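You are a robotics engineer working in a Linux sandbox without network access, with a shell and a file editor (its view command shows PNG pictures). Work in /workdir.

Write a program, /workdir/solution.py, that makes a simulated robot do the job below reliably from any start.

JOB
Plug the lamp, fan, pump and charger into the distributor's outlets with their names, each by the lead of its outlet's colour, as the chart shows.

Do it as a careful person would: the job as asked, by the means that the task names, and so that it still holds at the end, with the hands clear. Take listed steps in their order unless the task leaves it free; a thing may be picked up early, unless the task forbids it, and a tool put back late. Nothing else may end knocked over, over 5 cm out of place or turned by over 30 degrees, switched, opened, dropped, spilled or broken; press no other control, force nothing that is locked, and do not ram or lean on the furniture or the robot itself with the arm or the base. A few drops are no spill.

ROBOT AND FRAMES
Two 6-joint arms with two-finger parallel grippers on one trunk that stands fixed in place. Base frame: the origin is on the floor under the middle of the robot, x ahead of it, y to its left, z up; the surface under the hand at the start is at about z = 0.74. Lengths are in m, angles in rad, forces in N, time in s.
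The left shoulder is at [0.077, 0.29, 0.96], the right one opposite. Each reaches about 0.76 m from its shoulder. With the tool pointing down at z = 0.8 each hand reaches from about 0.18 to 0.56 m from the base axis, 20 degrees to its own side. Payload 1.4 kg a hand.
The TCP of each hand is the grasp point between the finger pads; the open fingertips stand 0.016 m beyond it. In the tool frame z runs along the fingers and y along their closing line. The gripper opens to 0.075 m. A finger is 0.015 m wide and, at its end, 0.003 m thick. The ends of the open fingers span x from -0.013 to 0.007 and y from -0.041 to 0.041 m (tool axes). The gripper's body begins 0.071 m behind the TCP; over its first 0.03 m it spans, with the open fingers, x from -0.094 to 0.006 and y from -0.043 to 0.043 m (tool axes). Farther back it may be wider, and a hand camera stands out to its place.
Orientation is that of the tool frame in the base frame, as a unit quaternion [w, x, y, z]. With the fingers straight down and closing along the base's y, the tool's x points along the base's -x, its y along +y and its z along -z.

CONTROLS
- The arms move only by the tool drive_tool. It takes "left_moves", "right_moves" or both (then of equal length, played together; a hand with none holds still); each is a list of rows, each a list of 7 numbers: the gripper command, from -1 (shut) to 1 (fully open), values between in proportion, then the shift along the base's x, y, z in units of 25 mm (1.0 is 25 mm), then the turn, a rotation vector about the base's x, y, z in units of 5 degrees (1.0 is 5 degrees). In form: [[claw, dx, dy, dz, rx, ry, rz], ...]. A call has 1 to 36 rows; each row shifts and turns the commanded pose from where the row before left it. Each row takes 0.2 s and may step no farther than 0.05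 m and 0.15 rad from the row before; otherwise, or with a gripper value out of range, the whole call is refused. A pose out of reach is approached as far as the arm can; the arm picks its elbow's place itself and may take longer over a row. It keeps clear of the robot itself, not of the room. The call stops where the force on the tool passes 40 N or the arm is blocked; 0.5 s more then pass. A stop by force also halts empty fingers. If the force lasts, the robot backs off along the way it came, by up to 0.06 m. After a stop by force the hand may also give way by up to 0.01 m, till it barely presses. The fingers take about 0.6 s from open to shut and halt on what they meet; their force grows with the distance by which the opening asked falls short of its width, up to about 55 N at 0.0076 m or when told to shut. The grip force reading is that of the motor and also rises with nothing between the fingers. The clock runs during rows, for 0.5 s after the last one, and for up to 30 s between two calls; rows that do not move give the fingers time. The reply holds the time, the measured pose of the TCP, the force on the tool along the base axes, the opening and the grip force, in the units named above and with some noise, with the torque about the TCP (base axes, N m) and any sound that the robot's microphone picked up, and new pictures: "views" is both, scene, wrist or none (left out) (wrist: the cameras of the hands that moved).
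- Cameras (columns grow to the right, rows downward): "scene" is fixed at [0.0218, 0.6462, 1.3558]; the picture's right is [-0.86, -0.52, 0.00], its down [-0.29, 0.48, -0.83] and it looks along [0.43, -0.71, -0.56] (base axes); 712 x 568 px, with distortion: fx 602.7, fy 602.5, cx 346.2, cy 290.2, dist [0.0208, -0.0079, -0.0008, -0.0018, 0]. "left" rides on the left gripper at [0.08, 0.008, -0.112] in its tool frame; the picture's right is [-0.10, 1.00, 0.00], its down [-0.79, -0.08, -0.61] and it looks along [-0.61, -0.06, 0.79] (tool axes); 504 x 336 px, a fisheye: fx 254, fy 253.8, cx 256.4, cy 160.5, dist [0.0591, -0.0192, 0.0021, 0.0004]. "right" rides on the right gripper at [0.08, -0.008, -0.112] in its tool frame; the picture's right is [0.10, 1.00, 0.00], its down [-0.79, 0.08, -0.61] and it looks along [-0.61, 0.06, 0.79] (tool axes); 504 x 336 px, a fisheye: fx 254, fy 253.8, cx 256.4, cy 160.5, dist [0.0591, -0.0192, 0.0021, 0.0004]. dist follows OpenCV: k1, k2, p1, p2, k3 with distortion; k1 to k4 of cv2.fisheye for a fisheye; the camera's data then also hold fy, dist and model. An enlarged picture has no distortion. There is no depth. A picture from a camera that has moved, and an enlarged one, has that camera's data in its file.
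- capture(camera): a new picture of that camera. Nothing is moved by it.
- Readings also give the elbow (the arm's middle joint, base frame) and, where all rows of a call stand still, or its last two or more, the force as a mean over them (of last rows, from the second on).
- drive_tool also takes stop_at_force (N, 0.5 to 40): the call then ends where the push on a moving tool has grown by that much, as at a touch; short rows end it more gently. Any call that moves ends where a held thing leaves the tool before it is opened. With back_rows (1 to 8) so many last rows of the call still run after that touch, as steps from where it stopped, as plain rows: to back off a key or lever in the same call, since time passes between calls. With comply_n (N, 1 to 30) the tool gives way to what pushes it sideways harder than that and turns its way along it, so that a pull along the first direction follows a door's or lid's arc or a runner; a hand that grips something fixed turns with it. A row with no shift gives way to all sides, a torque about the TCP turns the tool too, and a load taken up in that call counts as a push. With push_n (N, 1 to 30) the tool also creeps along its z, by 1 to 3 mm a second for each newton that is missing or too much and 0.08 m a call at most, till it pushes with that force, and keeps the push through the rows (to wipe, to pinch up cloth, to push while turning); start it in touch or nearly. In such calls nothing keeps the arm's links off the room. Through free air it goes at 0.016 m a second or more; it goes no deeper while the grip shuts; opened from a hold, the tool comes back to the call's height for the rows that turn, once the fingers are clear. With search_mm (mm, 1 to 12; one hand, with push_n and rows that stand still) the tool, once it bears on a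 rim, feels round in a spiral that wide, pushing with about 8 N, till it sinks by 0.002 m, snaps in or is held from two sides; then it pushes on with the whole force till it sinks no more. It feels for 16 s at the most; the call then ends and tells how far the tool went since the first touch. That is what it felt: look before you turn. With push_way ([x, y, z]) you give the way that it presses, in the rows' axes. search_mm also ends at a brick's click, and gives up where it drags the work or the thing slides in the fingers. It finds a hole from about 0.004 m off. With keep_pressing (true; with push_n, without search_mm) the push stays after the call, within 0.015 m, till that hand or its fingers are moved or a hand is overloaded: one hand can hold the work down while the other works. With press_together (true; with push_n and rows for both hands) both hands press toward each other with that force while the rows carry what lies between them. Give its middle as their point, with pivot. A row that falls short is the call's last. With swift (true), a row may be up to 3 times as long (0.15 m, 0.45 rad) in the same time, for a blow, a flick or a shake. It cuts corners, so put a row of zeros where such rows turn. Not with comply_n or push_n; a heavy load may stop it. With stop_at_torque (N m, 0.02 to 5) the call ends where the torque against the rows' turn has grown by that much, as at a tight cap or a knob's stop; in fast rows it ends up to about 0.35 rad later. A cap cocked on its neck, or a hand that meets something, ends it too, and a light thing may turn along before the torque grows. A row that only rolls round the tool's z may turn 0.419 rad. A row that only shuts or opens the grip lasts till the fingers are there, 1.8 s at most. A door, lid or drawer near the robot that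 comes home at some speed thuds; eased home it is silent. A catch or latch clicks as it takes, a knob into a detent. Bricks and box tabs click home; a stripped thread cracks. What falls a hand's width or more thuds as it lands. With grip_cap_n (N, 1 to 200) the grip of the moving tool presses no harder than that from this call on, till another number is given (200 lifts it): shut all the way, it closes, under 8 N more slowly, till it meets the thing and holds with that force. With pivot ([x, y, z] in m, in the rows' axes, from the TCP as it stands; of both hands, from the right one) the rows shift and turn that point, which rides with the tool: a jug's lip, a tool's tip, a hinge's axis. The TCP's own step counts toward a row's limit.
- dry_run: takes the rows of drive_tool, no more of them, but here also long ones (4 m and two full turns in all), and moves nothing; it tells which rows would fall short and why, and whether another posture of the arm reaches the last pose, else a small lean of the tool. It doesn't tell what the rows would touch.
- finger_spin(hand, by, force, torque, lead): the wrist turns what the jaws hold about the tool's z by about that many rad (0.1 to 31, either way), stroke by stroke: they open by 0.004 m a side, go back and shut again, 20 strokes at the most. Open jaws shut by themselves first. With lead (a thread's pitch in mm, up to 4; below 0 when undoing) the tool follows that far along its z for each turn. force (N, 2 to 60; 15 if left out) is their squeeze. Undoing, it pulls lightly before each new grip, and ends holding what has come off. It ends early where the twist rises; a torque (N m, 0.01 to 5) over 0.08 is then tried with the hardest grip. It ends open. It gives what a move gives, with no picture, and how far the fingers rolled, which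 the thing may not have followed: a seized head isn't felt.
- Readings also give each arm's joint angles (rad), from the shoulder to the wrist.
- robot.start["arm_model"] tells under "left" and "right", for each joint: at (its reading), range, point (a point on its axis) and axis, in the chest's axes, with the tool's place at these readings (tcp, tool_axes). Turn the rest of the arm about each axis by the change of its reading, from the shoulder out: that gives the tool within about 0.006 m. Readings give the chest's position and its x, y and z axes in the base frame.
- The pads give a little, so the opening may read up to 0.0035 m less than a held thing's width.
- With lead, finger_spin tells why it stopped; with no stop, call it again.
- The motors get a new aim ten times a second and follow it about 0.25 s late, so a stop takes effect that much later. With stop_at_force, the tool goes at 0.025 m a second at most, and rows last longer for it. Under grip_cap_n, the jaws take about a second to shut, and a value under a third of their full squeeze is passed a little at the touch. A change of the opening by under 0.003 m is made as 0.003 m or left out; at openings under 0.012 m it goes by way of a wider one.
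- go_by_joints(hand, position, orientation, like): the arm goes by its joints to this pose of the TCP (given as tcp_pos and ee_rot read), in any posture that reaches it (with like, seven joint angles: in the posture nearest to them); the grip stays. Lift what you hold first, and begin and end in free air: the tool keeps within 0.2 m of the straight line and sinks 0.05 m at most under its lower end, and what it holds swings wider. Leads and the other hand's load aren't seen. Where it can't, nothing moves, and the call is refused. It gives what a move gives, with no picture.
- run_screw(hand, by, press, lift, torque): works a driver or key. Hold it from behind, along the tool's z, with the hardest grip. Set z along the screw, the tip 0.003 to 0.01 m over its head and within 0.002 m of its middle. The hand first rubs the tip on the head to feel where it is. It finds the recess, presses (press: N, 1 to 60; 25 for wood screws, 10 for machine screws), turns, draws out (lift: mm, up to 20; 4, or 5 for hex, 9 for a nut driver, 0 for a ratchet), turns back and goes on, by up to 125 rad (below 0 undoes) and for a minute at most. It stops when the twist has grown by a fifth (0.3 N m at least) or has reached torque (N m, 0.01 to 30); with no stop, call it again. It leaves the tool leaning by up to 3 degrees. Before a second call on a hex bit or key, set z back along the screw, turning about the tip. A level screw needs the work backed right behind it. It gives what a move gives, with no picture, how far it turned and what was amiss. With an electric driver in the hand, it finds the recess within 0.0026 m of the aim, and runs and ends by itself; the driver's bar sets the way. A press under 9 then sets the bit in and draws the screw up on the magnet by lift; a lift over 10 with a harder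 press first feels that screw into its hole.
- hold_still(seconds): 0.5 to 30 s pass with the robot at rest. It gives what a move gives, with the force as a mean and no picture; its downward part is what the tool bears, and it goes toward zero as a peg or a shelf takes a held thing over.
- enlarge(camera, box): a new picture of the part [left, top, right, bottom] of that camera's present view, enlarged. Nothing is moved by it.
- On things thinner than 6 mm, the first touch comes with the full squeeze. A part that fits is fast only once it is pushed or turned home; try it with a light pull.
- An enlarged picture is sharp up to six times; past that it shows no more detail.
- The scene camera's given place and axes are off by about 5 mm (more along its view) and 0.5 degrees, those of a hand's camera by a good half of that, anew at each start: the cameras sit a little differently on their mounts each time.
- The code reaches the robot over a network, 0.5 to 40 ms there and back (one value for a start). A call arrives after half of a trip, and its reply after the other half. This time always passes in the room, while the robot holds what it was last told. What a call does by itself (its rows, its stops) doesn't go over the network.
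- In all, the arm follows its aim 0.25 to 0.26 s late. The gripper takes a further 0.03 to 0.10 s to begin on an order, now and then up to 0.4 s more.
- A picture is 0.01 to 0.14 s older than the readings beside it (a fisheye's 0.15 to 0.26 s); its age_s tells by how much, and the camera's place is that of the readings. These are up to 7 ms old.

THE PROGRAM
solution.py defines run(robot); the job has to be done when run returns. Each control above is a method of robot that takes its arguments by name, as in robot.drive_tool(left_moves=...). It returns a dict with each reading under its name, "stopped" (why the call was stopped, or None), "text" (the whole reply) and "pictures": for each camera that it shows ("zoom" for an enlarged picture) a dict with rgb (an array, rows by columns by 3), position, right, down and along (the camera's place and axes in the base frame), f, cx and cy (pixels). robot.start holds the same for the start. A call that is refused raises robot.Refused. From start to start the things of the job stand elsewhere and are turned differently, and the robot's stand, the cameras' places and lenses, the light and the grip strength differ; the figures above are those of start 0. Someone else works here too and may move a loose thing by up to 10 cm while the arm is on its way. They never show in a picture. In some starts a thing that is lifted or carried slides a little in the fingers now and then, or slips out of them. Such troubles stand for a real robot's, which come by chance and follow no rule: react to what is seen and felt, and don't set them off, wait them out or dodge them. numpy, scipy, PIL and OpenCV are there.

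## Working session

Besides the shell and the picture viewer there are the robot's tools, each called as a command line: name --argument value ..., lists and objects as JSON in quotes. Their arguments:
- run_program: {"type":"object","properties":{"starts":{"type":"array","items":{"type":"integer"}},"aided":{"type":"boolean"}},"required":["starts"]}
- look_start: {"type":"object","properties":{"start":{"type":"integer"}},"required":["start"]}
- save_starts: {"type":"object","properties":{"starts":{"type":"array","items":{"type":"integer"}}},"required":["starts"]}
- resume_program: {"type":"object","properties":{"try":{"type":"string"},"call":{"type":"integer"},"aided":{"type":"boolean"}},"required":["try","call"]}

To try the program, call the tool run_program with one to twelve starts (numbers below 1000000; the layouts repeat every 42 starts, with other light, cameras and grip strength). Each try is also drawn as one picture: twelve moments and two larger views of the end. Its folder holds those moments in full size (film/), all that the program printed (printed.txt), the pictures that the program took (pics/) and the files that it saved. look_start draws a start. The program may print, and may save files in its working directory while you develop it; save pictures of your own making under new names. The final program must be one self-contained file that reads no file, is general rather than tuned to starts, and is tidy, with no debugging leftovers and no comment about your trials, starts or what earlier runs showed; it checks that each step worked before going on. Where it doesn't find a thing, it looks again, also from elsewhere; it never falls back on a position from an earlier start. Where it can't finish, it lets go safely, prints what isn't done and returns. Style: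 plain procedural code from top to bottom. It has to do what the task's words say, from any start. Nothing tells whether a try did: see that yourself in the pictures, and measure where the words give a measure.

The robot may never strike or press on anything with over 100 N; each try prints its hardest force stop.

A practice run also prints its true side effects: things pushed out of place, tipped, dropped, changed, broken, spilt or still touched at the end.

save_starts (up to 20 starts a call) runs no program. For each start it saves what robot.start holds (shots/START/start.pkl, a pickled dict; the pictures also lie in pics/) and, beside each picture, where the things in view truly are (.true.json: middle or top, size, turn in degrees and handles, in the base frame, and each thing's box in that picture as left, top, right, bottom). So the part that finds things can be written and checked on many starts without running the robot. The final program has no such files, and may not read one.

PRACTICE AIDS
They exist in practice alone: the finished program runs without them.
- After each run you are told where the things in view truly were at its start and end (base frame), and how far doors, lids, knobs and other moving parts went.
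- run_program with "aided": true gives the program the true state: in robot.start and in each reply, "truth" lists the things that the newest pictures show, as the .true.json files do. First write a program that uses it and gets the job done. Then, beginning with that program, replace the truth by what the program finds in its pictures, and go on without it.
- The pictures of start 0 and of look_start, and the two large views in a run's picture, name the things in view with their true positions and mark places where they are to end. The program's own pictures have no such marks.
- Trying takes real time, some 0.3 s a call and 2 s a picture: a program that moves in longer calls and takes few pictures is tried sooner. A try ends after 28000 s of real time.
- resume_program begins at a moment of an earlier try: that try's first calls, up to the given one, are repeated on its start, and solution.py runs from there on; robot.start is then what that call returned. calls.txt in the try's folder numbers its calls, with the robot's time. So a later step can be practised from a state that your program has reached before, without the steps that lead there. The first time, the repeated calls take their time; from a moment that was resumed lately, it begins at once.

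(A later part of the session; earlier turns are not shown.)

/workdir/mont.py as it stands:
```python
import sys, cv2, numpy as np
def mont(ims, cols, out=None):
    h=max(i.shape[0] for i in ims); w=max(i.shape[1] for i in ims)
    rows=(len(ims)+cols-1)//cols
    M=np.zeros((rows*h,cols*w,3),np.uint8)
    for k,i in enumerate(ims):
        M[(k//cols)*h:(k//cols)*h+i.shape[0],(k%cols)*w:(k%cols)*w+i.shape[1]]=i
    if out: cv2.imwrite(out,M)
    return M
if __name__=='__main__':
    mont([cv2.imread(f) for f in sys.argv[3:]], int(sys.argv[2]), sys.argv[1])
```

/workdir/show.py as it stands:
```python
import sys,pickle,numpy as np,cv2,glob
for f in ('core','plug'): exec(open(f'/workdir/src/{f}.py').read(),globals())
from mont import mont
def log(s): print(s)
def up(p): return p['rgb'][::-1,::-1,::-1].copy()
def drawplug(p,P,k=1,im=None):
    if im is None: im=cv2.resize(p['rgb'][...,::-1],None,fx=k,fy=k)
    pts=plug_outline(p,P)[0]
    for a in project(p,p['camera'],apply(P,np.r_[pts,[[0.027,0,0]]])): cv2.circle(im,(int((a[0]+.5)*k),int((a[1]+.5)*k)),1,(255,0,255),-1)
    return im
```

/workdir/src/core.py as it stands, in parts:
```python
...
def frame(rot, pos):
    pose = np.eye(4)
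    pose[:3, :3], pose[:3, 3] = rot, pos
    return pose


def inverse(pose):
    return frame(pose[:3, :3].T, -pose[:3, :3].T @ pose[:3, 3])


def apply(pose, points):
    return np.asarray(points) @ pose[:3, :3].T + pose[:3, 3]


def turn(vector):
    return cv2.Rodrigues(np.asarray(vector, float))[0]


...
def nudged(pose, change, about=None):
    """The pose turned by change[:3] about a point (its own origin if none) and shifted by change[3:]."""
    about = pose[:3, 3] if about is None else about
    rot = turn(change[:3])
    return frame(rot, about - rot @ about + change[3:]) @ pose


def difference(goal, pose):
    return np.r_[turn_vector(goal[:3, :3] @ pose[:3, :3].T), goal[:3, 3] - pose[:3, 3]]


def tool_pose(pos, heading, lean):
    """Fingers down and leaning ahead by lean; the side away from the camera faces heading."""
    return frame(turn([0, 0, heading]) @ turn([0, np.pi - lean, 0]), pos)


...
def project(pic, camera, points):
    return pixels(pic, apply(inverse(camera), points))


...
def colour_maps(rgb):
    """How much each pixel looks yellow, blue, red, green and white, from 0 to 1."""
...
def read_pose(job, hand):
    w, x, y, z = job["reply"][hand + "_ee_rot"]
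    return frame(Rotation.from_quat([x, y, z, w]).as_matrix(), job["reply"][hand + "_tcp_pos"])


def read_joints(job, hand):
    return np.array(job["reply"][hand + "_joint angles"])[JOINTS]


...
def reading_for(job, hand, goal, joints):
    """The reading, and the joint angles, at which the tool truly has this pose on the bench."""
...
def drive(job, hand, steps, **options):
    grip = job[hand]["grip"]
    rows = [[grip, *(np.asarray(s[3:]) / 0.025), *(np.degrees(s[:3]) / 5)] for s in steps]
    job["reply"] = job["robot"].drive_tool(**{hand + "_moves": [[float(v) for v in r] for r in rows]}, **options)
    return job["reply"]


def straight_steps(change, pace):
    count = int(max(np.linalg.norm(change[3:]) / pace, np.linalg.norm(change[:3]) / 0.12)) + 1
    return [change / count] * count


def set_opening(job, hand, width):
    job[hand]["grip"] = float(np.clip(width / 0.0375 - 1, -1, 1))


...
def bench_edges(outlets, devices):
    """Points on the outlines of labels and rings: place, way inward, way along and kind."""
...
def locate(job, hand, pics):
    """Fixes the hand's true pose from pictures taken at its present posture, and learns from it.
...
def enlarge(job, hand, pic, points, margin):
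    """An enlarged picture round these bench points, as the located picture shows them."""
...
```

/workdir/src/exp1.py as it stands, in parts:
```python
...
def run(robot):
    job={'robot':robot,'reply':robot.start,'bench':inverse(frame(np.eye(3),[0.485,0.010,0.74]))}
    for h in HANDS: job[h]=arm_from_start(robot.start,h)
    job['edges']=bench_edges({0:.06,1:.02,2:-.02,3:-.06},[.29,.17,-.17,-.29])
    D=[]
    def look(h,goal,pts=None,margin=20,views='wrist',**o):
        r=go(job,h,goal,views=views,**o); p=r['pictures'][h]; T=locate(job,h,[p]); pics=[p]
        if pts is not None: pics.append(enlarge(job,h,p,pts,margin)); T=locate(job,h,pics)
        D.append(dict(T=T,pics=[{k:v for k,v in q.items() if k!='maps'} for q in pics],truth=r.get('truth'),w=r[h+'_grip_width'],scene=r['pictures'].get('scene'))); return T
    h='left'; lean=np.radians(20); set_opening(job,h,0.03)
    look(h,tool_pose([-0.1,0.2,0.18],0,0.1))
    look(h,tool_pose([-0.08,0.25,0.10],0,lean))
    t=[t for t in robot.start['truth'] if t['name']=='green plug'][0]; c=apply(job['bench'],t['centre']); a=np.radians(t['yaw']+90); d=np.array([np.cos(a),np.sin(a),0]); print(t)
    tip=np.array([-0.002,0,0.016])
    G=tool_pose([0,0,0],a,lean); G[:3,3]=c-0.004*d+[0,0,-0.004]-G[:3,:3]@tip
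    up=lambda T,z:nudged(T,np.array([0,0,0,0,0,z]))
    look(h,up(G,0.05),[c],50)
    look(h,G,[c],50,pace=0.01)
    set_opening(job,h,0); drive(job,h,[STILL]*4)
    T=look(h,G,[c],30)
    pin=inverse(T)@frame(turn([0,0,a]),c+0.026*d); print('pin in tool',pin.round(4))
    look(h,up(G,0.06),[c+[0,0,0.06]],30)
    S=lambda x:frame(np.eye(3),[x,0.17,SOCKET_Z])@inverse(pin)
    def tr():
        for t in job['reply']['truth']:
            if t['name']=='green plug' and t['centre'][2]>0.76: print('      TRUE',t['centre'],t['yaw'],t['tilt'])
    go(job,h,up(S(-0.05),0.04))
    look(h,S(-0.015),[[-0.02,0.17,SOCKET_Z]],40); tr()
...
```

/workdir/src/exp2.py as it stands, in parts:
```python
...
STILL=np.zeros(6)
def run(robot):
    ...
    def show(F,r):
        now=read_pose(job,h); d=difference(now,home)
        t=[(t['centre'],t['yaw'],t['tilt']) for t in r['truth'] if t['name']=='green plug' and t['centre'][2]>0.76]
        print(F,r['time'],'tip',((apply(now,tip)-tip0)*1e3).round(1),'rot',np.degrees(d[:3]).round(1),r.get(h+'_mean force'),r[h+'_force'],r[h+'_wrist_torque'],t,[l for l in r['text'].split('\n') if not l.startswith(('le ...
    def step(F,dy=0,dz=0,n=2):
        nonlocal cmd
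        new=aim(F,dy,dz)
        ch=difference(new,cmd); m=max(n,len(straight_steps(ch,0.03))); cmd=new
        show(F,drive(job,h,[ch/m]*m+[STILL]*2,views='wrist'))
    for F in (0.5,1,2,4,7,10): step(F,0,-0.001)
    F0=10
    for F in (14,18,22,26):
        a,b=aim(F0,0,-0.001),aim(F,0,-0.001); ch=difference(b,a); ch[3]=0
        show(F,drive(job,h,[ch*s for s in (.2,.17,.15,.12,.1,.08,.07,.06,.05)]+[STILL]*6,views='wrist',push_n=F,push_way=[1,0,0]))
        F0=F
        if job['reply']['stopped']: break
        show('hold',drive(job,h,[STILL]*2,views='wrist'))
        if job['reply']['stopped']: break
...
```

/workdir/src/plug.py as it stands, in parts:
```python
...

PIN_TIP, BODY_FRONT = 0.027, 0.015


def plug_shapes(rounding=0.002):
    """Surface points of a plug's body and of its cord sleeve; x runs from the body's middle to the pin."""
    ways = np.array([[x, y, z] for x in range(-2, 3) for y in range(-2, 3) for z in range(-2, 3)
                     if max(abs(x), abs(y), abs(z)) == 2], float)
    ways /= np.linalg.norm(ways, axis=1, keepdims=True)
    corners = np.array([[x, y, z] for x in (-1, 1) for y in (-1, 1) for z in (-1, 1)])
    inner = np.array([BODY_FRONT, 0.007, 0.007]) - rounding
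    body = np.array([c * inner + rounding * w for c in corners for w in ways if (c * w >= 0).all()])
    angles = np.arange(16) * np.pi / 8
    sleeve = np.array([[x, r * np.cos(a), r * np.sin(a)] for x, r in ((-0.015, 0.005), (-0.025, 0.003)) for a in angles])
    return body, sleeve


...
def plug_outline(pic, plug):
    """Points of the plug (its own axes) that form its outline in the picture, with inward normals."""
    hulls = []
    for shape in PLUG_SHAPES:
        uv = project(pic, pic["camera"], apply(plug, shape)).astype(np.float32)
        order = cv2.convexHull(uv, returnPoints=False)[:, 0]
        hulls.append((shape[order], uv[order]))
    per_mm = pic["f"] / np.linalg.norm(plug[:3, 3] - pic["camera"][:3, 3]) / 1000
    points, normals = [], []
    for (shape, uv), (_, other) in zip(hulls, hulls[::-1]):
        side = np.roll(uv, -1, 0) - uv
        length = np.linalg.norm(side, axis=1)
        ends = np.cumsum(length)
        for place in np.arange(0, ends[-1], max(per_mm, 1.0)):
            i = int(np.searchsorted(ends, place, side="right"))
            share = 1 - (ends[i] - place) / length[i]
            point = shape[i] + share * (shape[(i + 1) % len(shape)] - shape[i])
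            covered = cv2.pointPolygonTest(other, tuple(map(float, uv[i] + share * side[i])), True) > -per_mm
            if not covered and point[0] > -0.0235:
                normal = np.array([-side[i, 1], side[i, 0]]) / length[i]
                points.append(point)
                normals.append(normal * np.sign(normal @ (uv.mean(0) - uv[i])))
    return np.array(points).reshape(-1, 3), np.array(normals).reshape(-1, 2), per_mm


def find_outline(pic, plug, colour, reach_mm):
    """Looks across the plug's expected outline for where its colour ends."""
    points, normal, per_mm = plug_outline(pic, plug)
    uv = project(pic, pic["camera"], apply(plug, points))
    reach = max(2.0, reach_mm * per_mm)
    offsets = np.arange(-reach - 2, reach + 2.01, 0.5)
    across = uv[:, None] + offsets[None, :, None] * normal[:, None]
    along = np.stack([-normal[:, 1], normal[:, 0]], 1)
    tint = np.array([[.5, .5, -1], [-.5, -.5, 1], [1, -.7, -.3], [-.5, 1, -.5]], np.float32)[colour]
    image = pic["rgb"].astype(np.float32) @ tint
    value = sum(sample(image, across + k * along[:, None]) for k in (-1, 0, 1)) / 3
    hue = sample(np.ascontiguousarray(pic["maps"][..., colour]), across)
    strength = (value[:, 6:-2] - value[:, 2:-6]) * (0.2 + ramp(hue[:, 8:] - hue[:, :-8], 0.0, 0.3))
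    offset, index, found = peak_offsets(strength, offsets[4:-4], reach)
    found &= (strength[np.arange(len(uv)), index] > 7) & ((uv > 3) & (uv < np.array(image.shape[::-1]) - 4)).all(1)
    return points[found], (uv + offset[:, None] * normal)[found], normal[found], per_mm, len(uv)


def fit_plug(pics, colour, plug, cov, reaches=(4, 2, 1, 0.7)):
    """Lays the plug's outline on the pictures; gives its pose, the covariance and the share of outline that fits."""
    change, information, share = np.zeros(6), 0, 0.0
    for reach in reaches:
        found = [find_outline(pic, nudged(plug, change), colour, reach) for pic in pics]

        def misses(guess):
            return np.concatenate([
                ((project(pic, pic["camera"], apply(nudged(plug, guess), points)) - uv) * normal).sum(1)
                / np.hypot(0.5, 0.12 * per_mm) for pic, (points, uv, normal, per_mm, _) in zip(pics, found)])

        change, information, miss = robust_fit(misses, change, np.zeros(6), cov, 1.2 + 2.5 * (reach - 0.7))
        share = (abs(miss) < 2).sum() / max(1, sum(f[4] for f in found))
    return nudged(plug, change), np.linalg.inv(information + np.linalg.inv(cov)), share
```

```bash
cd /workdir; cat runs/010_start0/printed.txt | cut -c1-330
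```

```text
0.5 24.8 tip [4.  0.1 0.6] rot [-0.1 -0.2  0.2] [-0.45, 0.11, 0.18] [-1.0, -0.3, 0.3] [-0.01, 0.03, -0.03] [([0.46, 0.18, 0.777], -90.0, 91)] []
1 26.1 tip [ 3.8  0.5 -0.6] rot [-0.   0.5  0.1] [-2.12, 0.47, 0.29] [-0.6, 1.6, 0.4] [0.0, 0.01, 0.02] [([0.46, 0.18, 0.776], -90.0, 90)] []
2 27.4 tip [ 4.4  0.7 -0.8] rot [0.1 0.2 0.1] [-2.83, 0.5, 0.7] [-2.1, 1.3, 0.2] [-0.01, 0.01, 0.04] [([0.46, 0.18, 0.776], -90.0, 90)] []
4 28.8 tip [ 5.7  0.7 -0.2] rot [-0.  -0.1  0.1] [-3.46, 0.54, 0.55] [-3.3, -0.4, 0.6] [0.0, 0.0, 0.01] [([0.461, 0.18, 0.776], -90.0, 90)] []
7 30.1 tip [7.8 0.8 0. ] rot [ 0.  -0.  -0.1] [-6.07, -0.21, 0.34] [-5.5, 0.7, 0.9] [0.01, 0.02, 0.0] [([0.462, 0.18, 0.776], -91.0, 90)] []
10 31.4 tip [10.   0.4  0.1] rot [ 0.  -0.1  0. ] [-9.03, 0.1, -0.56] [-8.4, -0.8, 0.1] [-0.06, 0.05, 0.04] [([0.463, 0.18, 0.776], -90.0, 90)] []
14 35.0 tip [12.2  0.2  0.5] rot [0.2 0.6 0.1] [-15.35, 0.66, 0.82] [-13.4, -0.1, 0.9] [-0.01, 0.09, 0.0] [([0.464, 0.18, 0.777], -91.0, 89)] []
hold 35.9 tip [12.3  0.2  0.5] rot [0.2 0.6 0.1] [-13.73, 0.09, 1.02] [-14.1, 0.2, 1.8] [-0.02, 0.07, 0.0] [([0.464, 0.18, 0.777], -91.0, 89)] []
18 39.9 tip [11.7  0.4 -0.6] rot [ 0.3  2.3 -0. ] [-19.25, 0.42, 0.94] [-0.2, 0.2, -2.2] [-0.01, 0.14, 0.0] [([0.468, 0.18, 0.777], -90.0, 88)] ['heard: snap', 'stops so far: 1', 'stopped in row 15 (left hand): the arm was blocked; the commanded pose is now the measured one']
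```

```bash
cd /workdir; ls runs/010_start0/pics runs/010_start0/film| tr '\n' ' '; cat runs/010_start0/calls.txt | tail -12
```

```text
runs/010_start0/film: 00_22s.png 01_22s.png 02_27s.png 03_27s.png 04_27s.png 05_27s.png 06_35s.png 07_35s.png 08_35s.png 09_35s.png 10_40s.png 11_40s.png  runs/010_start0/pics: 023_zoom.json 023_zoom.png 025_left.json 025_left.png 026_left.json 026_left.png 027_left.json 027_left.png 029_left.json 029_left.png 030_left.json 030_left.png 031_left.json 031_left.png 032_left.json 032_left.png 034_left.json 034_left.png 035_left.json 035_left.png 036_zoom.json 036_zoom.png 18 22.3 s enlarge
19 23.4 s drive_tool
20 24.8 s drive_tool
21 26.1 s drive_tool
22 27.4 s drive_tool
23 28.8 s drive_tool
24 30.1 s drive_tool
25 31.4 s drive_tool
26 35.0 s drive_tool
27 35.9 s drive_tool
28 39.9 s drive_tool
29 39.9 s enlarge
```

View /workdir/runs/010_start0/film.png

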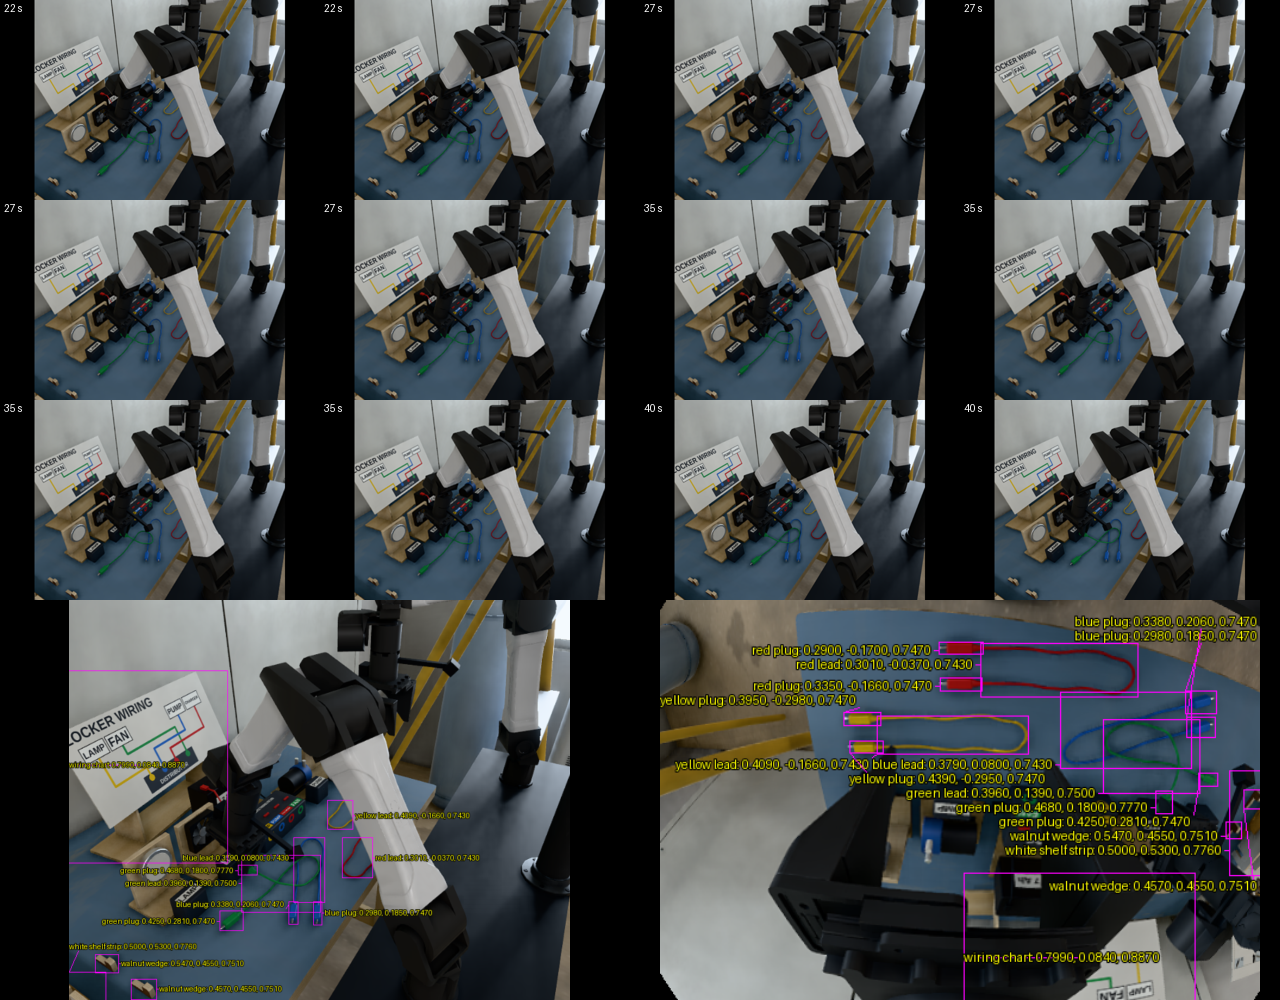

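```bash
cd /workdir; python - <<'EOF'
s=open('src/exp2.py').read()
i=s.index("    for F in (0.5,1,2,4,7,10)")
s=s[:i]+'''    job['edges']=bench_edges({0:.06,1:.02,2:-.02,3:-.06},[.29,.17,-.17,-.29])
    for F in (0,3,7,10,5,0,-2,-4,0): step(F,0,0)
    set_opening(job,h,0.026); drive(job,h,[STILL]*4)
    show('open',drive(job,h,[np.array([0,0,0,-0.006,0,0.015])]*5+[STILL]*2,views='wrist'))
    D=[]
    def go(goal,pts):
        reading,j=reading_for(job,h,goal,read_joints(job,h))
        r=drive(job,h,straight_steps(difference(reading,read_pose(job,h)),0.04)+[STILL]*2,views='wrist'); p=r['pictures'][h]; locate(job,h,[p]); z=enlarge(job,h,p,pts,12); locate(job,h,[p,z]); show('look',r)
        D.append([{k:v for k,v in q.items() if k!='maps'} for q in (p,z)])
    pts=[[-0.04,0.17,0.036],[0.02,0.17,0.036]]
    set_opening(job,h,0.075)
    go(tool_pose([-0.0,0.17,0.16],0,0),pts)
    go(tool_pose([0.02,0.17,0.17],0,-0.3),pts)
    go(tool_pose([-0.03,0.21,0.12],-1.4,0.2),pts)
    go(tool_pose([-0.03,0.20,0.085],-1.55,0.4),pts)
    pickle.dump(D,open('log.pkl','wb'))
'''
open('src/exp3.py','w').write(s)
EOF
cat src/core.py src/exp3.py > solution.py
```

```text
(no output)
```

resume_program --try "010_start0" --call 29 --aided true

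```text
start 0: the program ran to its end; ended at 66 s after 20 calls; force stops 0; side effects: none; picture: runs/011_start0/film.png
truly, at the start (base frame, m): yellow lead middle [0.409, -0.166, 0.743]; yellow plug middle [0.395, -0.298, 0.747], turned -176.0 degrees; yellow plug middle [0.439, -0.295, 0.747], turned -176.0 degrees; green lead middle [0.422, 0.208, 0.743]; green plug middle [0.39, 0.337, 0.747], turned 4.0 degrees; green plug middle [0.435, 0.34, 0.747], turned 4.0 degrees; blue lead middle [0.379, 0.08, 0.743]; blue plug middle [0.298, 0.185, 0.747], turned 28.0 degrees; blue plug middle [0.337, 0.206, 0.747], turned 28.0 degrees; red lead middle [0.301, -0.037, 0.743]; red plug middle [0.29, -0.17, 0.747], turned -175.0 degrees; red plug middle [0.335, -0.166, 0.747], turned -175.0 degrees; walnut wedge middle [0.457, 0.455, 0.751], turned 0.0 degrees
truly, at the end (base frame, m): yellow lead middle [0.409, -0.166, 0.743]; yellow plug middle [0.395, -0.298, 0.747], turned -176.0 degrees; yellow plug middle [0.439, -0.295, 0.747], turned -176.0 degrees; green lead middle [0.396, 0.139, 0.75]; green plug middle [0.469, 0.18, 0.777], turned -90.0 degrees; green plug middle [0.425, 0.281, 0.747], turned -8.0 degrees; blue lead middle [0.379, 0.08, 0.743]; blue plug middle [0.298, 0.185, 0.747], turned 28.0 degrees; blue plug middle [0.338, 0.206, 0.747], turned 28.0 degrees; red lead middle [0.301, -0.037, 0.743]; red plug middle [0.29, -0.17, 0.747], turned -175.0 degrees; red plug middle [0.335, -0.166, 0.747], turned -175.0 degrees; walnut wedge middle [0.457, 0.455, 0.751], turned 0.0 degrees; walnut wedge middle [0.547, 0.455, 0.751], turned 0.0 degrees; white shelf strip middle [0.5, 0.53, 0.776], turned 0.0 degrees; wiring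 chart middle [0.799, 0.084, 0.887], turned -82.0 degrees
 0.23, 0.98] [-8.5, -0.3, 3.0] [0.03, -0.03, 0.1] [([0.469, 0.18, 0.777], -90.0, 88)] ['stops so far: 1']
5 47.8 tip [1.8 0.3 0.3] rot [0.2 0.  0.3] [-5.36, 0.22, 1.26] [-5.6, 0.3, 0.9] [-0.02, 0.0, 0.03] [([0.469, 0.18, 0.777], -90.0, 88)] ['stops so far: 1']
0 49.1 tip [ 0.1 -0.2 -0. ] rot [0.2 0.4 0.1] [-0.93, 0.12, 0.08] [-2.2, -0.5, 0.4] [0.01, -0.02, 0.02] [([0.469, 0.18, 0.777], -90.0, 87)] ['stops so far: 1']
-2 50.4 tip [-0.4 -0.3 -0. ] rot [-0.   0.   0.2] [1.3, -0.26, 1.38] [-1.0, -0.1, 1.8] [0.04, -0.08, 0.01] [([0.469, 0.18, 0.777], -90.0, 88)] ['stops so far: 1']
-4 51.8 tip [-1.6 -1.5 -0.4] rot [-0.2  0.1 -0. ] [3.02, -0.07, 0.27] [3.0, -0.4, 0.2] [0.03, -0.03, 0.01] [([0.469, 0.18, 0.777], -90.0, 88)] ['stops so far: 1']
0 53.1 tip [-0.3 -0.9  0.2] rot [-0.1 -0.3  0.1] [-0.37, 0.01, 0.19] [-0.1, -0.2, 1.7] [-0.03, 0.0, -0.01] [([0.469, 0.18, 0.777], -90.0, 88)] ['stops so far: 1']
open 56.5 tip [-26.1  -0.4  74.5] rot [-0.3 -1.3  0.1] [0.92, -0.34, -0.3] [0.8, -0.3, 0.1] [0.02, 0.0, -0.02] [([0.469, 0.18, 0.777], -90.0, 88)] ['stops so far: 1']
   locate left n=164 err=[ 3.  -2.7 -3.5] [-0.9 -3.5  2.9] new=[ 3.  -2.7 -3.5] [-0.9 -3.5  2.9]
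   locate left n=167 err=[ 3.1 -3.  -3.5] [-1.4 -4.1  2.7] new=[ 0.1 -0.3  0. ] [-0.5 -0.6 -0.1]
look 58.1 tip [ 18.7  -2.7 110.8] rot [ 3.  14.5 -2.1] [-1.2, 0.05, 0.19] [-0.3, -0.1, 0.4] [0.03, -0.01, -0.01] [([0.469, 0.18, 0.777], -90.0, 88)] ['stops so far: 1']
   locate left n=165 err=[ 3.  -3.2 -3.6] [-1.1 -3.5  2.4] new=[ 0.  -0.3 -0.1] [0.4 0.3 0. ]
   locate left n=171 err=[ 3.1 -3.3 -3.6] [-1.4 -3.8  2.3] new=[ 0.1 -0.2  0. ] [-0.2 -0.3 -0.1]
look 59.9 tip [ 20.   -2.6 107.2] rot [ 2.1 16.7 -2.2] None [-1.1, 0.7, 0.4] [0.0, 0.01, 0.02] [([0.469, 0.18, 0.777], -90.0, 88)] ['stops so far: 1']
   locate left n=49 err=[ 2.8 -3.6 -3.3] [ 1.1 -1.   3.9] new=[ 0.1 -0.1 -0.2] [-0.2  1.8  0.3]
   locate left n=58 err=[ 2.8 -3.5 -3.3] [ 1.3 -0.8  3.2] new=[-0.   0.1 -0. ] [ 0.2  0.1 -0.6]
look 63.4 tip [-36.8   2.8  67.2] rot [  0.2   2.6 -79. ] [1.18, -0.13, 0.01] [0.1, 0.3, -0.6] [0.0, 0.01, -0.01] [([0.469, 0.18, 0.777], -90.0, 88)] ['stops so far: 1']
   locate left n=28 err=[ 2.9 -3.9 -3.1] [ 1.3 -0.5  1.5] new=[ 0.1 -0.1 -0. ] [0.1 0.2 0.1]
   locate left n=28 err=[ 2.9 -4.  -3.1] [1.2 0.  1.3] new=[-0.  -0.1 -0. ] [-0.   0.6 -0.2]
look 65.8 tip [-41.2 -11.8  50.1] rot [ -8.5  -8.8 -87.2] [0.44, -0.23, 0.26] [-0.2, 0.5, 0.0] [0.09, 0.01, 0.02] [([0.469, 0.18, 0.777], -90.0, 88)] ['stops so far: 1']
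```

```bash
cd /workdir; cat runs/011_start0/printed.txt | cut -c1-230; rm -f v/*.png; python -c "
from show import *
D=pickle.load(open('runs/011_start0/log.pkl','rb'))
mont([up(d[1]) for d in D],2,'v/a.png')"
```

```text
0 42.4 tip [0. 0. 0.] rot [0. 0. 0.] [-0.5, -0.3, 0.14] [-1.2, 0.7, 0.8] [0.01, 0.0, -0.02] [([0.468, 0.18, 0.777], -90.0, 88)] ['stops so far: 1']
3 43.8 tip [1.2 0.4 0.3] rot [-0.1 -0.3 -0. ] [-4.04, -0.02, 0.62] [-3.5, 0.7, 0.9] [0.02, -0.01, -0.01] [([0.468, 0.18, 0.777], -90.0, 88)] ['stops so far: 1']
7 45.1 tip [2.2 0.  0.5] rot [-0.1 -0.6  0.1] [-7.92, 0.42, 1.11] [-7.4, -0.2, 1.6] [-0.01, -0.01, 0.0] [([0.468, 0.18, 0.777], -90.0, 88)] ['stops so far: 1']
10 46.4 tip [ 3.3 -0.   1.2] rot [-0.  -0.5  0.1] [-11.25, 0.23, 0.98] [-8.5, -0.3, 3.0] [0.03, -0.03, 0.1] [([0.469, 0.18, 0.777], -90.0, 88)] ['stops so far: 1']
5 47.8 tip [1.8 0.3 0.3] rot [0.2 0.  0.3] [-5.36, 0.22, 1.26] [-5.6, 0.3, 0.9] [-0.02, 0.0, 0.03] [([0.469, 0.18, 0.777], -90.0, 88)] ['stops so far: 1']
0 49.1 tip [ 0.1 -0.2 -0. ] rot [0.2 0.4 0.1] [-0.93, 0.12, 0.08] [-2.2, -0.5, 0.4] [0.01, -0.02, 0.02] [([0.469, 0.18, 0.777], -90.0, 87)] ['stops so far: 1']
-2 50.4 tip [-0.4 -0.3 -0. ] rot [-0.   0.   0.2] [1.3, -0.26, 1.38] [-1.0, -0.1, 1.8] [0.04, -0.08, 0.01] [([0.469, 0.18, 0.777], -90.0, 88)] ['stops so far: 1']
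-4 51.8 tip [-1.6 -1.5 -0.4] rot [-0.2  0.1 -0. ] [3.02, -0.07, 0.27] [3.0, -0.4, 0.2] [0.03, -0.03, 0.01] [([0.469, 0.18, 0.777], -90.0, 88)] ['stops so far: 1']
0 53.1 tip [-0.3 -0.9  0.2] rot [-0.1 -0.3  0.1] [-0.37, 0.01, 0.19] [-0.1, -0.2, 1.7] [-0.03, 0.0, -0.01] [([0.469, 0.18, 0.777], -90.0, 88)] ['stops so far: 1']
open 56.5 tip [-26.1  -0.4  74.5] rot [-0.3 -1.3  0.1] [0.92, -0.34, -0.3] [0.8, -0.3, 0.1] [0.02, 0.0, -0.02] [([0.469, 0.18, 0.777], -90.0, 88)] ['stops so far: 1']
   locate left n=164 err=[ 3.  -2.7 -3.5] [-0.9 -3.5  2.9] new=[ 3.  -2.7 -3.5] [-0.9 -3.5  2.9]
   locate left n=167 err=[ 3.1 -3.  -3.5] [-1.4 -4.1  2.7] new=[ 0.1 -0.3  0. ] [-0.5 -0.6 -0.1]
look 58.1 tip [ 18.7  -2.7 110.8] rot [ 3.  14.5 -2.1] [-1.2, 0.05, 0.19] [-0.3, -0.1, 0.4] [0.03, -0.01, -0.01] [([0.469, 0.18, 0.777], -90.0, 88)] ['stops so far: 1']
   locate left n=165 err=[ 3.  -3.2 -3.6] [-1.1 -3.5  2.4] new=[ 0.  -0.3 -0.1] [0.4 0.3 0. ]
   locate left n=171 err=[ 3.1 -3.3 -3.6] [-1.4 -3.8  2.3] new=[ 0.1 -0.2  0. ] [-0.2 -0.3 -0.1]
look 59.9 tip [ 20.   -2.6 107.2] rot [ 2.1 16.7 -2.2] None [-1.1, 0.7, 0.4] [0.0, 0.01, 0.02] [([0.469, 0.18, 0.777], -90.0, 88)] ['stops so far: 1']
   locate left n=49 err=[ 2.8 -3.6 -3.3] [ 1.1 -1.   3.9] new=[ 0.1 -0.1 -0.2] [-0.2  1.8  0.3]
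   locate left n=58 err=[ 2.8 -3.5 -3.3] [ 1.3 -0.8  3.2] new=[-0.   0.1 -0. ] [ 0.2  0.1 -0.6]
look 63.4 tip [-36.8   2.8  67.2] rot [  0.2   2.6 -79. ] [1.18, -0.13, 0.01] [0.1, 0.3, -0.6] [0.0, 0.01, -0.01] [([0.469, 0.18, 0.777], -90.0, 88)] ['stops so far: 1']
   locate left n=28 err=[ 2.9 -3.9 -3.1] [ 1.3 -0.5  1.5] new=[ 0.1 -0.1 -0. ] [0.1 0.2 0.1]
   locate left n=28 err=[ 2.9 -4.  -3.1] [1.2 0.  1.3] new=[-0.  -0.1 -0. ] [-0.   0.6 -0.2]
look 65.8 tip [-41.2 -11.8  50.1] rot [ -8.5  -8.8 -87.2] [0.44, -0.23, 0.26] [-0.2, 0.5, 0.0] [0.09, 0.01, 0.02] [([0.469, 0.18, 0.777], -90.0, 88)] ['stops so far: 1']
```

View /workdir/v/a.png

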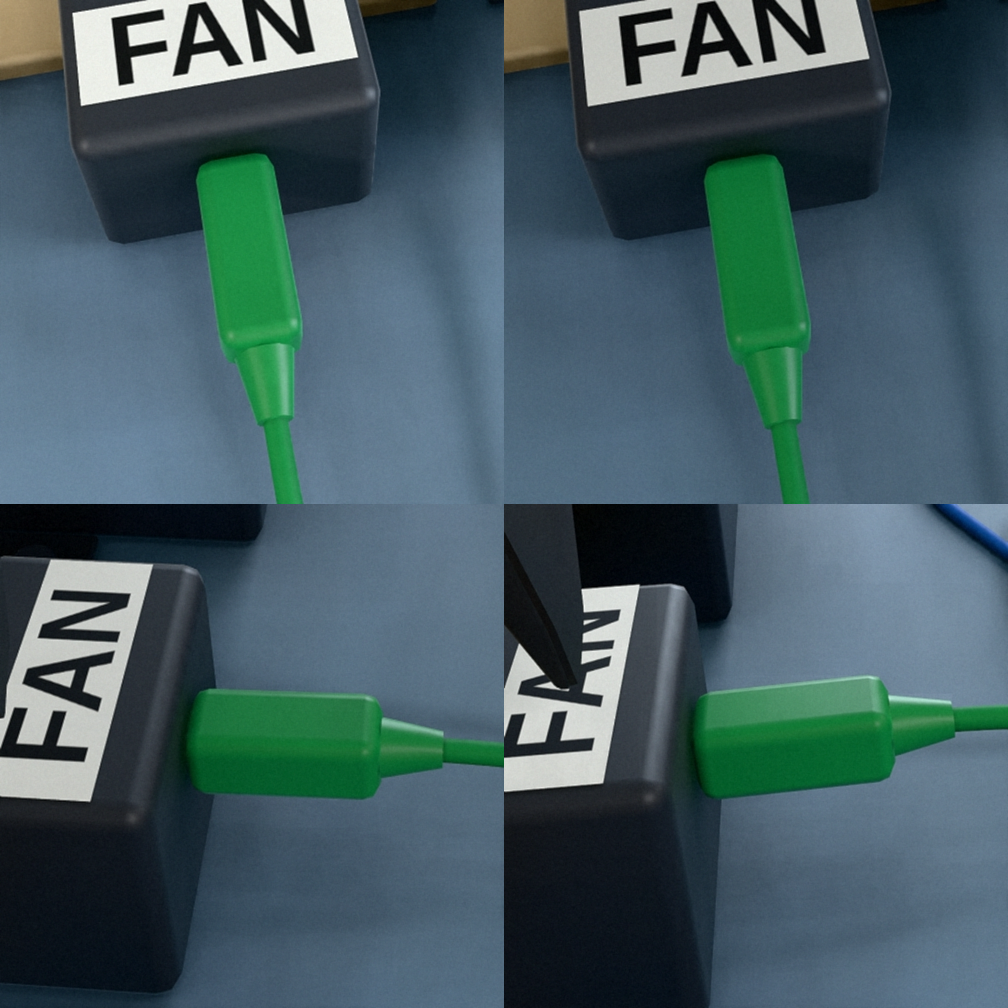

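```bash
cd /workdir; cat > t2.py <<'EOF'
from show import *
import show
from scipy.optimize import least_squares
D=pickle.load(open('runs/011_start0/log.pkl','rb'))
pics=[d[1] for d in D]
for p in pics: p['maps']=colour_maps(p['rgb']); print(p['f'],p['camera'][:3,3].round(3))
def shapes(L,H,rounding,r0,r1,Ls):
    ways = np.array([[x, y, z] for x in range(-2, 3) for y in range(-2, 3) for z in range(-2, 3) if max(abs(x), abs(y), abs(z)) == 2], float)
    ways /= np.linalg.norm(ways, axis=1, keepdims=True)
    corners = np.array([[x, y, z] for x in (-1, 1) for y in (-1, 1) for z in (-1, 1)])
    inner = np.array([L,H,H]) - rounding
    body = np.array([c * inner + rounding * w for c in corners for w in ways if (c * w >= 0).all()])
    angles = np.arange(16) * np.pi / 8
    sleeve = np.array([[x, r * np.cos(a), r * np.sin(a)] for x, r in ((-L, r0), (-L-Ls, r1)) for a in angles])
    return body, sleeve
P0=frame(np.eye(3),[-0.016,0.17,0.037])
# contour points
def contour(p):
    m=p['rgb'].astype(np.float32); t=m[...,1]-0.5*m[...,0]-0.5*m[...,2]; t=cv2.GaussianBlur(t,(0,0),0.7)
    loc=cv2.dilate(t,np.ones((7,7))); lo=cv2.erode(t,np.ones((7,7)))
    mask=((t>(loc+lo)/2)&(loc>20)|(t>25)&(loc-lo<15)).astype(np.uint8)
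    mask=cv2.morphologyEx(mask,cv2.MORPH_CLOSE,np.ones((9,9)))
    big=cv2.resize(mask,None,fx=1,fy=1)
    c=max(cv2.findContours(big,cv2.RETR_EXTERNAL,cv2.CHAIN_APPROX_NONE)[0],key=len)[:,0].astype(float)
    return c
C=[contour(p) for p in pics]
def sd(p,P,S,c):
    out=[]
    for s in S:
        uv=project(p,p['camera'],apply(P,s)); h=uv[cv2.convexHull(uv.astype(np.float32),returnPoints=False)[:,0]]
        e=np.roll(h,-1,0)-h; n=np.c_[e[:,1],-e[:,0]]; n/=np.linalg.norm(n,axis=1,keepdims=True)+1e-12
        n*=np.sign(((h-h.mean(0))*n).sum(1))[:,None]
        out.append(((c[:,None]-h[None])*n[None]).sum(2).max(1))
    return np.minimum(*out)+0.5
x=np.r_[np.zeros(6),15,7,2,5,3,10,np.zeros(8)]
def res(x,keep=None):
    P=nudged(P0,np.r_[x[:3]*0.01,x[3:6]*1e-3]); S=shapes(*(x[6:12]*1e-3))
    r=[sd(p,P,S,c+x[12+2*i:14+2*i]) for i,(p,c) in enumerate(zip(pics,C))]
    if keep is None: return r
    return np.concatenate([a[k] for a,k in zip(r,keep)]+[x[12:]*1.0])
for th in (12,6,3,2,2):
    keep=[abs(a)<th for a in res(x)]
    x=least_squares(res,x,args=(keep,),loss='soft_l1',diff_step=None,x_scale=1).x
    print(x.round(2),[k.mean().round(2) for k in keep])
P=nudged(P0,np.r_[x[:3]*0.01,x[3:6]*1e-3]); S=shapes(*(x[6:12]*1e-3))
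ims=[]
for i,(p,c) in enumerate(zip(pics,C)):
    im=p['rgb'][...,::-1].copy()
    for s in S:
        uv=project(p,p['camera'],apply(P,s))-x[12+2*i:14+2*i]; h=cv2.convexHull(np.rint(uv*16).astype(np.int32)); cv2.polylines(im,[h],True,(255,0,255),1,cv2.LINE_AA,4)
    ims.append(im)
mont(ims,2,'v/a.png')
EOF
rm -f v/*.png; python t2.py
```

```text
1298.7 [-0.087  0.172  0.275]
1313.7 [-0.082  0.173  0.274]
1342.9 [-0.038  0.311  0.212]
1169.7 [-0.024  0.319  0.16 ]
[ 0.98  2.65 -0.14  0.48 -0.22 -0.33 15.88  6.99  3.18  5.01  2.72 10.99
 -1.75 -0.47 -2.2  -2.01 -0.23  1.26 -1.    1.34] [np.float64(0.79), np.float64(0.8), np.float64(0.78), np.float64(0.75)]
[ 1.04  2.64 -0.11  0.6  -0.05 -0.34 15.93  7.    3.23  5.01  2.68 11.12
 -0.64  0.18 -1.08 -1.38  0.52  0.48 -0.8   0.64] [np.float64(0.79), np.float64(0.8), np.float64(0.79), np.float64(0.78)]
[ 1.02  2.64 -0.13  0.43 -0.21 -0.3  15.86  6.99  3.16  4.99  2.73 11.15
 -1.74 -0.62 -2.21 -2.27 -0.27  1.36 -1.28  1.5 ] [np.float64(0.77), np.float64(0.78), np.float64(0.75), np.float64(0.73)]
[ 1.    2.66 -0.15  0.42 -0.3  -0.3  15.85  6.98  3.15  4.99  2.75 11.14
 -2.25 -0.65 -2.73 -2.32 -0.36  1.73 -1.19  1.8 ] [np.float64(0.76), np.float64(0.78), np.float64(0.73), np.float64(0.71)]
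[ 0.99  2.68 -0.16  0.42 -0.34 -0.31 15.84  6.98  3.14  4.99  2.75 11.15
 -2.51 -0.63 -2.99 -2.32 -0.42  1.92 -1.15  1.95] [np.float64(0.76), np.float64(0.78), np.float64(0.73), np.float64(0.71)]
```

View /workdir/v/a.png

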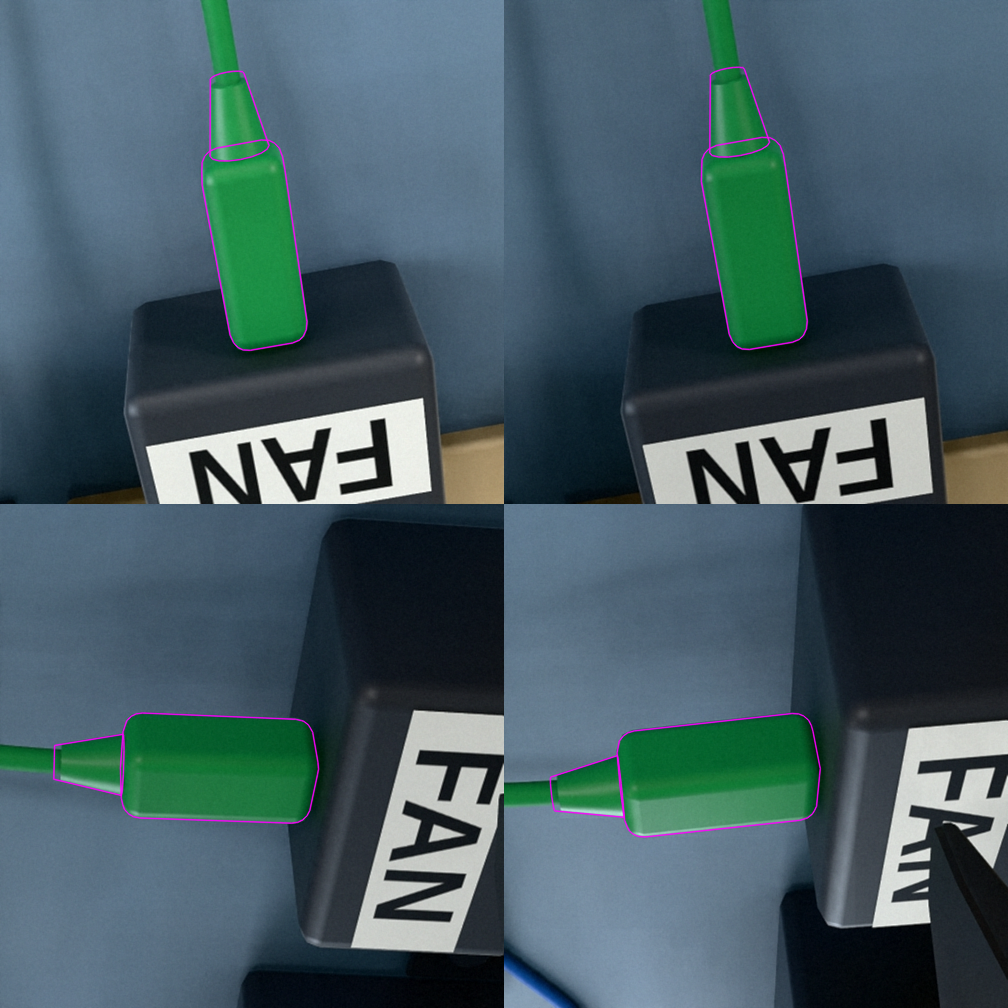

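```bash
cd /workdir; python - <<'EOF'
s=open('src/plug.py').read()
s=s.replace("PIN_TIP, BODY_FRONT = 0.027, 0.015","PIN_TIP, BODY_FRONT = 0.026, 0.016").replace("rounding=0.002","rounding=0.003").replace("((-0.015, 0.005), (-0.025, 0.003))","((-0.016, 0.005), (-0.026, 0.0029))").replace("point[0] > -0.0235","point[0] > -0.025")
s=s.replace("def find_outline(pic, plug, colour, reach_mm):","def find_outline(pic, plug, colour, reach_mm, held):")
s=s.replace("""    points, normal, per_mm = plug_outline(pic, plug)
""","""    points, normal, per_mm = plug_outline(pic, plug)
    if held:
        clear = (abs(points[:, 1]) < 0.0055) | (points[:, 0] < -0.011)
        points, normal = points[clear], normal[clear]
""")
s=s.replace("cov, reaches=(4, 2, 1, 0.7)):","cov, held=False, reaches=(4, 2, 1, 0.7)):").replace("colour, reach) for pic","colour, reach, held) for pic")
open('src/plug.py','w').write(s)
EOF
cat > t1.py <<'EOF'
from show import *
ims=[]
for run,org in (('006',[0.485,0.010,0.74]),('007',[0.485,0.010,0.74])):
  D=pickle.load(open(f'runs/{run}_start0/log.pkl','rb'))
  for k,d in enumerate(D):
    if len(d['pics'])<2: continue
    p=d['pics'][1]; p['maps']=colour_maps(p['rgb'])
    t=[t for t in d['truth'] if t['name']=='green plug' and abs(t['centre'][0]-0.435)>0.003]
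    t=min(t,key=lambda t:np.linalg.norm(np.array(t['centre'])-org-d['T'][:3,3]))
    R=turn([0,0,np.radians(t['yaw']+90)]); P=frame(R,np.array(t['centre'])-org)
    Q,cov,sh=fit_plug([p],3,P,np.diag([0.05]*3+[0.005]*3)**2,held=d['w']<0.02)
    e=difference(Q,P); L=inverse(d['T'])@Q
    print(run,k,'f %d share %.2f'%(p['f'],sh),np.degrees(e[:3]).round(1),(e[3:]*1e3).round(1),'sd',np.degrees(np.sqrt(np.diag(cov))[:3]).round(1),(np.sqrt(np.diag(cov))[3:]*1e3).round(1),'tip in tool',(apply(L,[0.026,0,0])*1e3).round(1),L[:3,0].round(3),t['tilt'])
    if run=='007': ims.append(drawplug(p,Q))
mont(ims[:6],3,'v/a.png')
EOF
rm -f v/*.png; python t1.py
```

```text
006 2 f 1159 share 0.91 [1.2 1.  0.4] [-1.6  0.9  0.3] sd [1.  0.6 0.1] [0.  0.6 0.7] tip in tool [-20.6   5.9  79.9] [-0.948  0.013  0.317] 90
006 3 f 1224 share 0.92 [-0.3  0.2  0.4] [-1.   0.5  0.7] sd [0.5 0.5 0.1] [0.  0.3 0.3] tip in tool [-31.    5.7  42.2] [-0.937  0.01   0.348] 90
006 4 f 1242 share 0.88 [0.2 0.2 0.2] [-0.5  1.4 -0.1] sd [0.5 0.6 0.1] [0.  0.4 0.3] tip in tool [-36.8   5.   27.7] [-0.94   0.007  0.341] 90
006 5 f 1242 share 0.76 [ 1.6  1.4 -0.4] [ 0.3  3.  -1.3] sd [1.1 1.1 0.4] [0.1 1.2 0.8] tip in tool [-37.4  -1.5  28.1] [-0.949 -0.025  0.314] 90
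006 6 f 1251 share 0.85 [ 1.4  1.9 -1.2] [-0.4  2.1 -0.2] sd [1.1 1.  0.4] [0.1 1.2 0.9] tip in tool [-37.4  -1.2  28.2] [-0.948 -0.026  0.318] 90
006 8 f 1246 share 0.70 [ 2.8 -0.9  0.1] [ 2.7  0.1 -0.5] sd [1.  1.3 0.3] [1.5 0.2 1.1] tip in tool [-37.2  -0.4  27.5] [-0.945 -0.008  0.326] 90
006 9 f 1248 share 0.84 [ 2.3 -2.  -0.9] [ 2.8 -0.2 -1.6] sd [0.9 1.2 0.4] [1.2 0.2 0.9] tip in tool [-38.2  -0.8  28.2] [-0.95  -0.013  0.313] 91
006 10 f 1248 share 0.82 [ 2.4 -1.4 -0.6] [ 2.4  0.2 -1.2] sd [0.9 1.2 0.3] [1.3 0.2 1. ] tip in tool [-37.7  -0.6  28.1] [-0.946 -0.013  0.323] 90
006 11 f 1248 share 0.84 [ 2.5 -0.9 -0.5] [ 2.1  0.1 -1.4] sd [1.  1.2 0.3] [1.4 0.2 1. ] tip in tool [-37.7  -0.5  27.9] [-0.946 -0.01   0.324] 90
007 2 f 1180 share 0.87 [1.4 0.9 0.4] [-1.1  0.9 -0.2] sd [0.9 0.6 0.1] [0.  0.6 0.6] tip in tool [-19.8   2.   70.7] [-0.947  0.015  0.319] 90
007 3 f 1242 share 0.89 [0.3 0.3 0.2] [-0.5  1.9 -0.6] sd [0.5 0.5 0.1] [0.  0.4 0.3] tip in tool [-32.5   2.3  26.2] [-0.943  0.004  0.332] 90
007 4 f 1880 share 0.86 [-0.5 -1.1 -0.3] [0.2 0.7 0.6] sd [0.6 0.7 0.4] [0.1 0.5 0.4] tip in tool [-31.1  -1.1  24.9] [-0.936 -0.018  0.351] 90
007 5 f 1880 share 0.59 [ 1.7 -0.8 -0.4] [-0.1 -0.1  0.7] sd [2.2 0.7 0.6] [0.1 0.5 0.5] tip in tool [-30.9  -0.5  24. ] [-0.949 -0.013  0.316] 90
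007 6 f 1574 share 0.73 [ 0.1  0.3 -0.2] [ 0.7 -0.5 -0.3] sd [0.9 1.1 0.7] [0.9 0.1 0.7] tip in tool [-31.8  -0.   25. ] [-0.936 -0.003  0.351] 91
007 7 f 1574 share 0.91 [ 0.9 -0.9  0. ] [1.6 0.1 0.1] sd [0.8 0.9 0.3] [0.9 0.1 0.7] tip in tool [-32.5   0.1  25.4] [-0.943  0.001  0.334] 91
007 8 f 1574 share 0.94 [ 0.3 -1.2  0.1] [ 2.4  0.4 -1.4] sd [1.  1.  0.4] [1.  0.1 0.7] tip in tool [-33.4   0.5  26.3] [-0.947  0.008  0.322] 90
```

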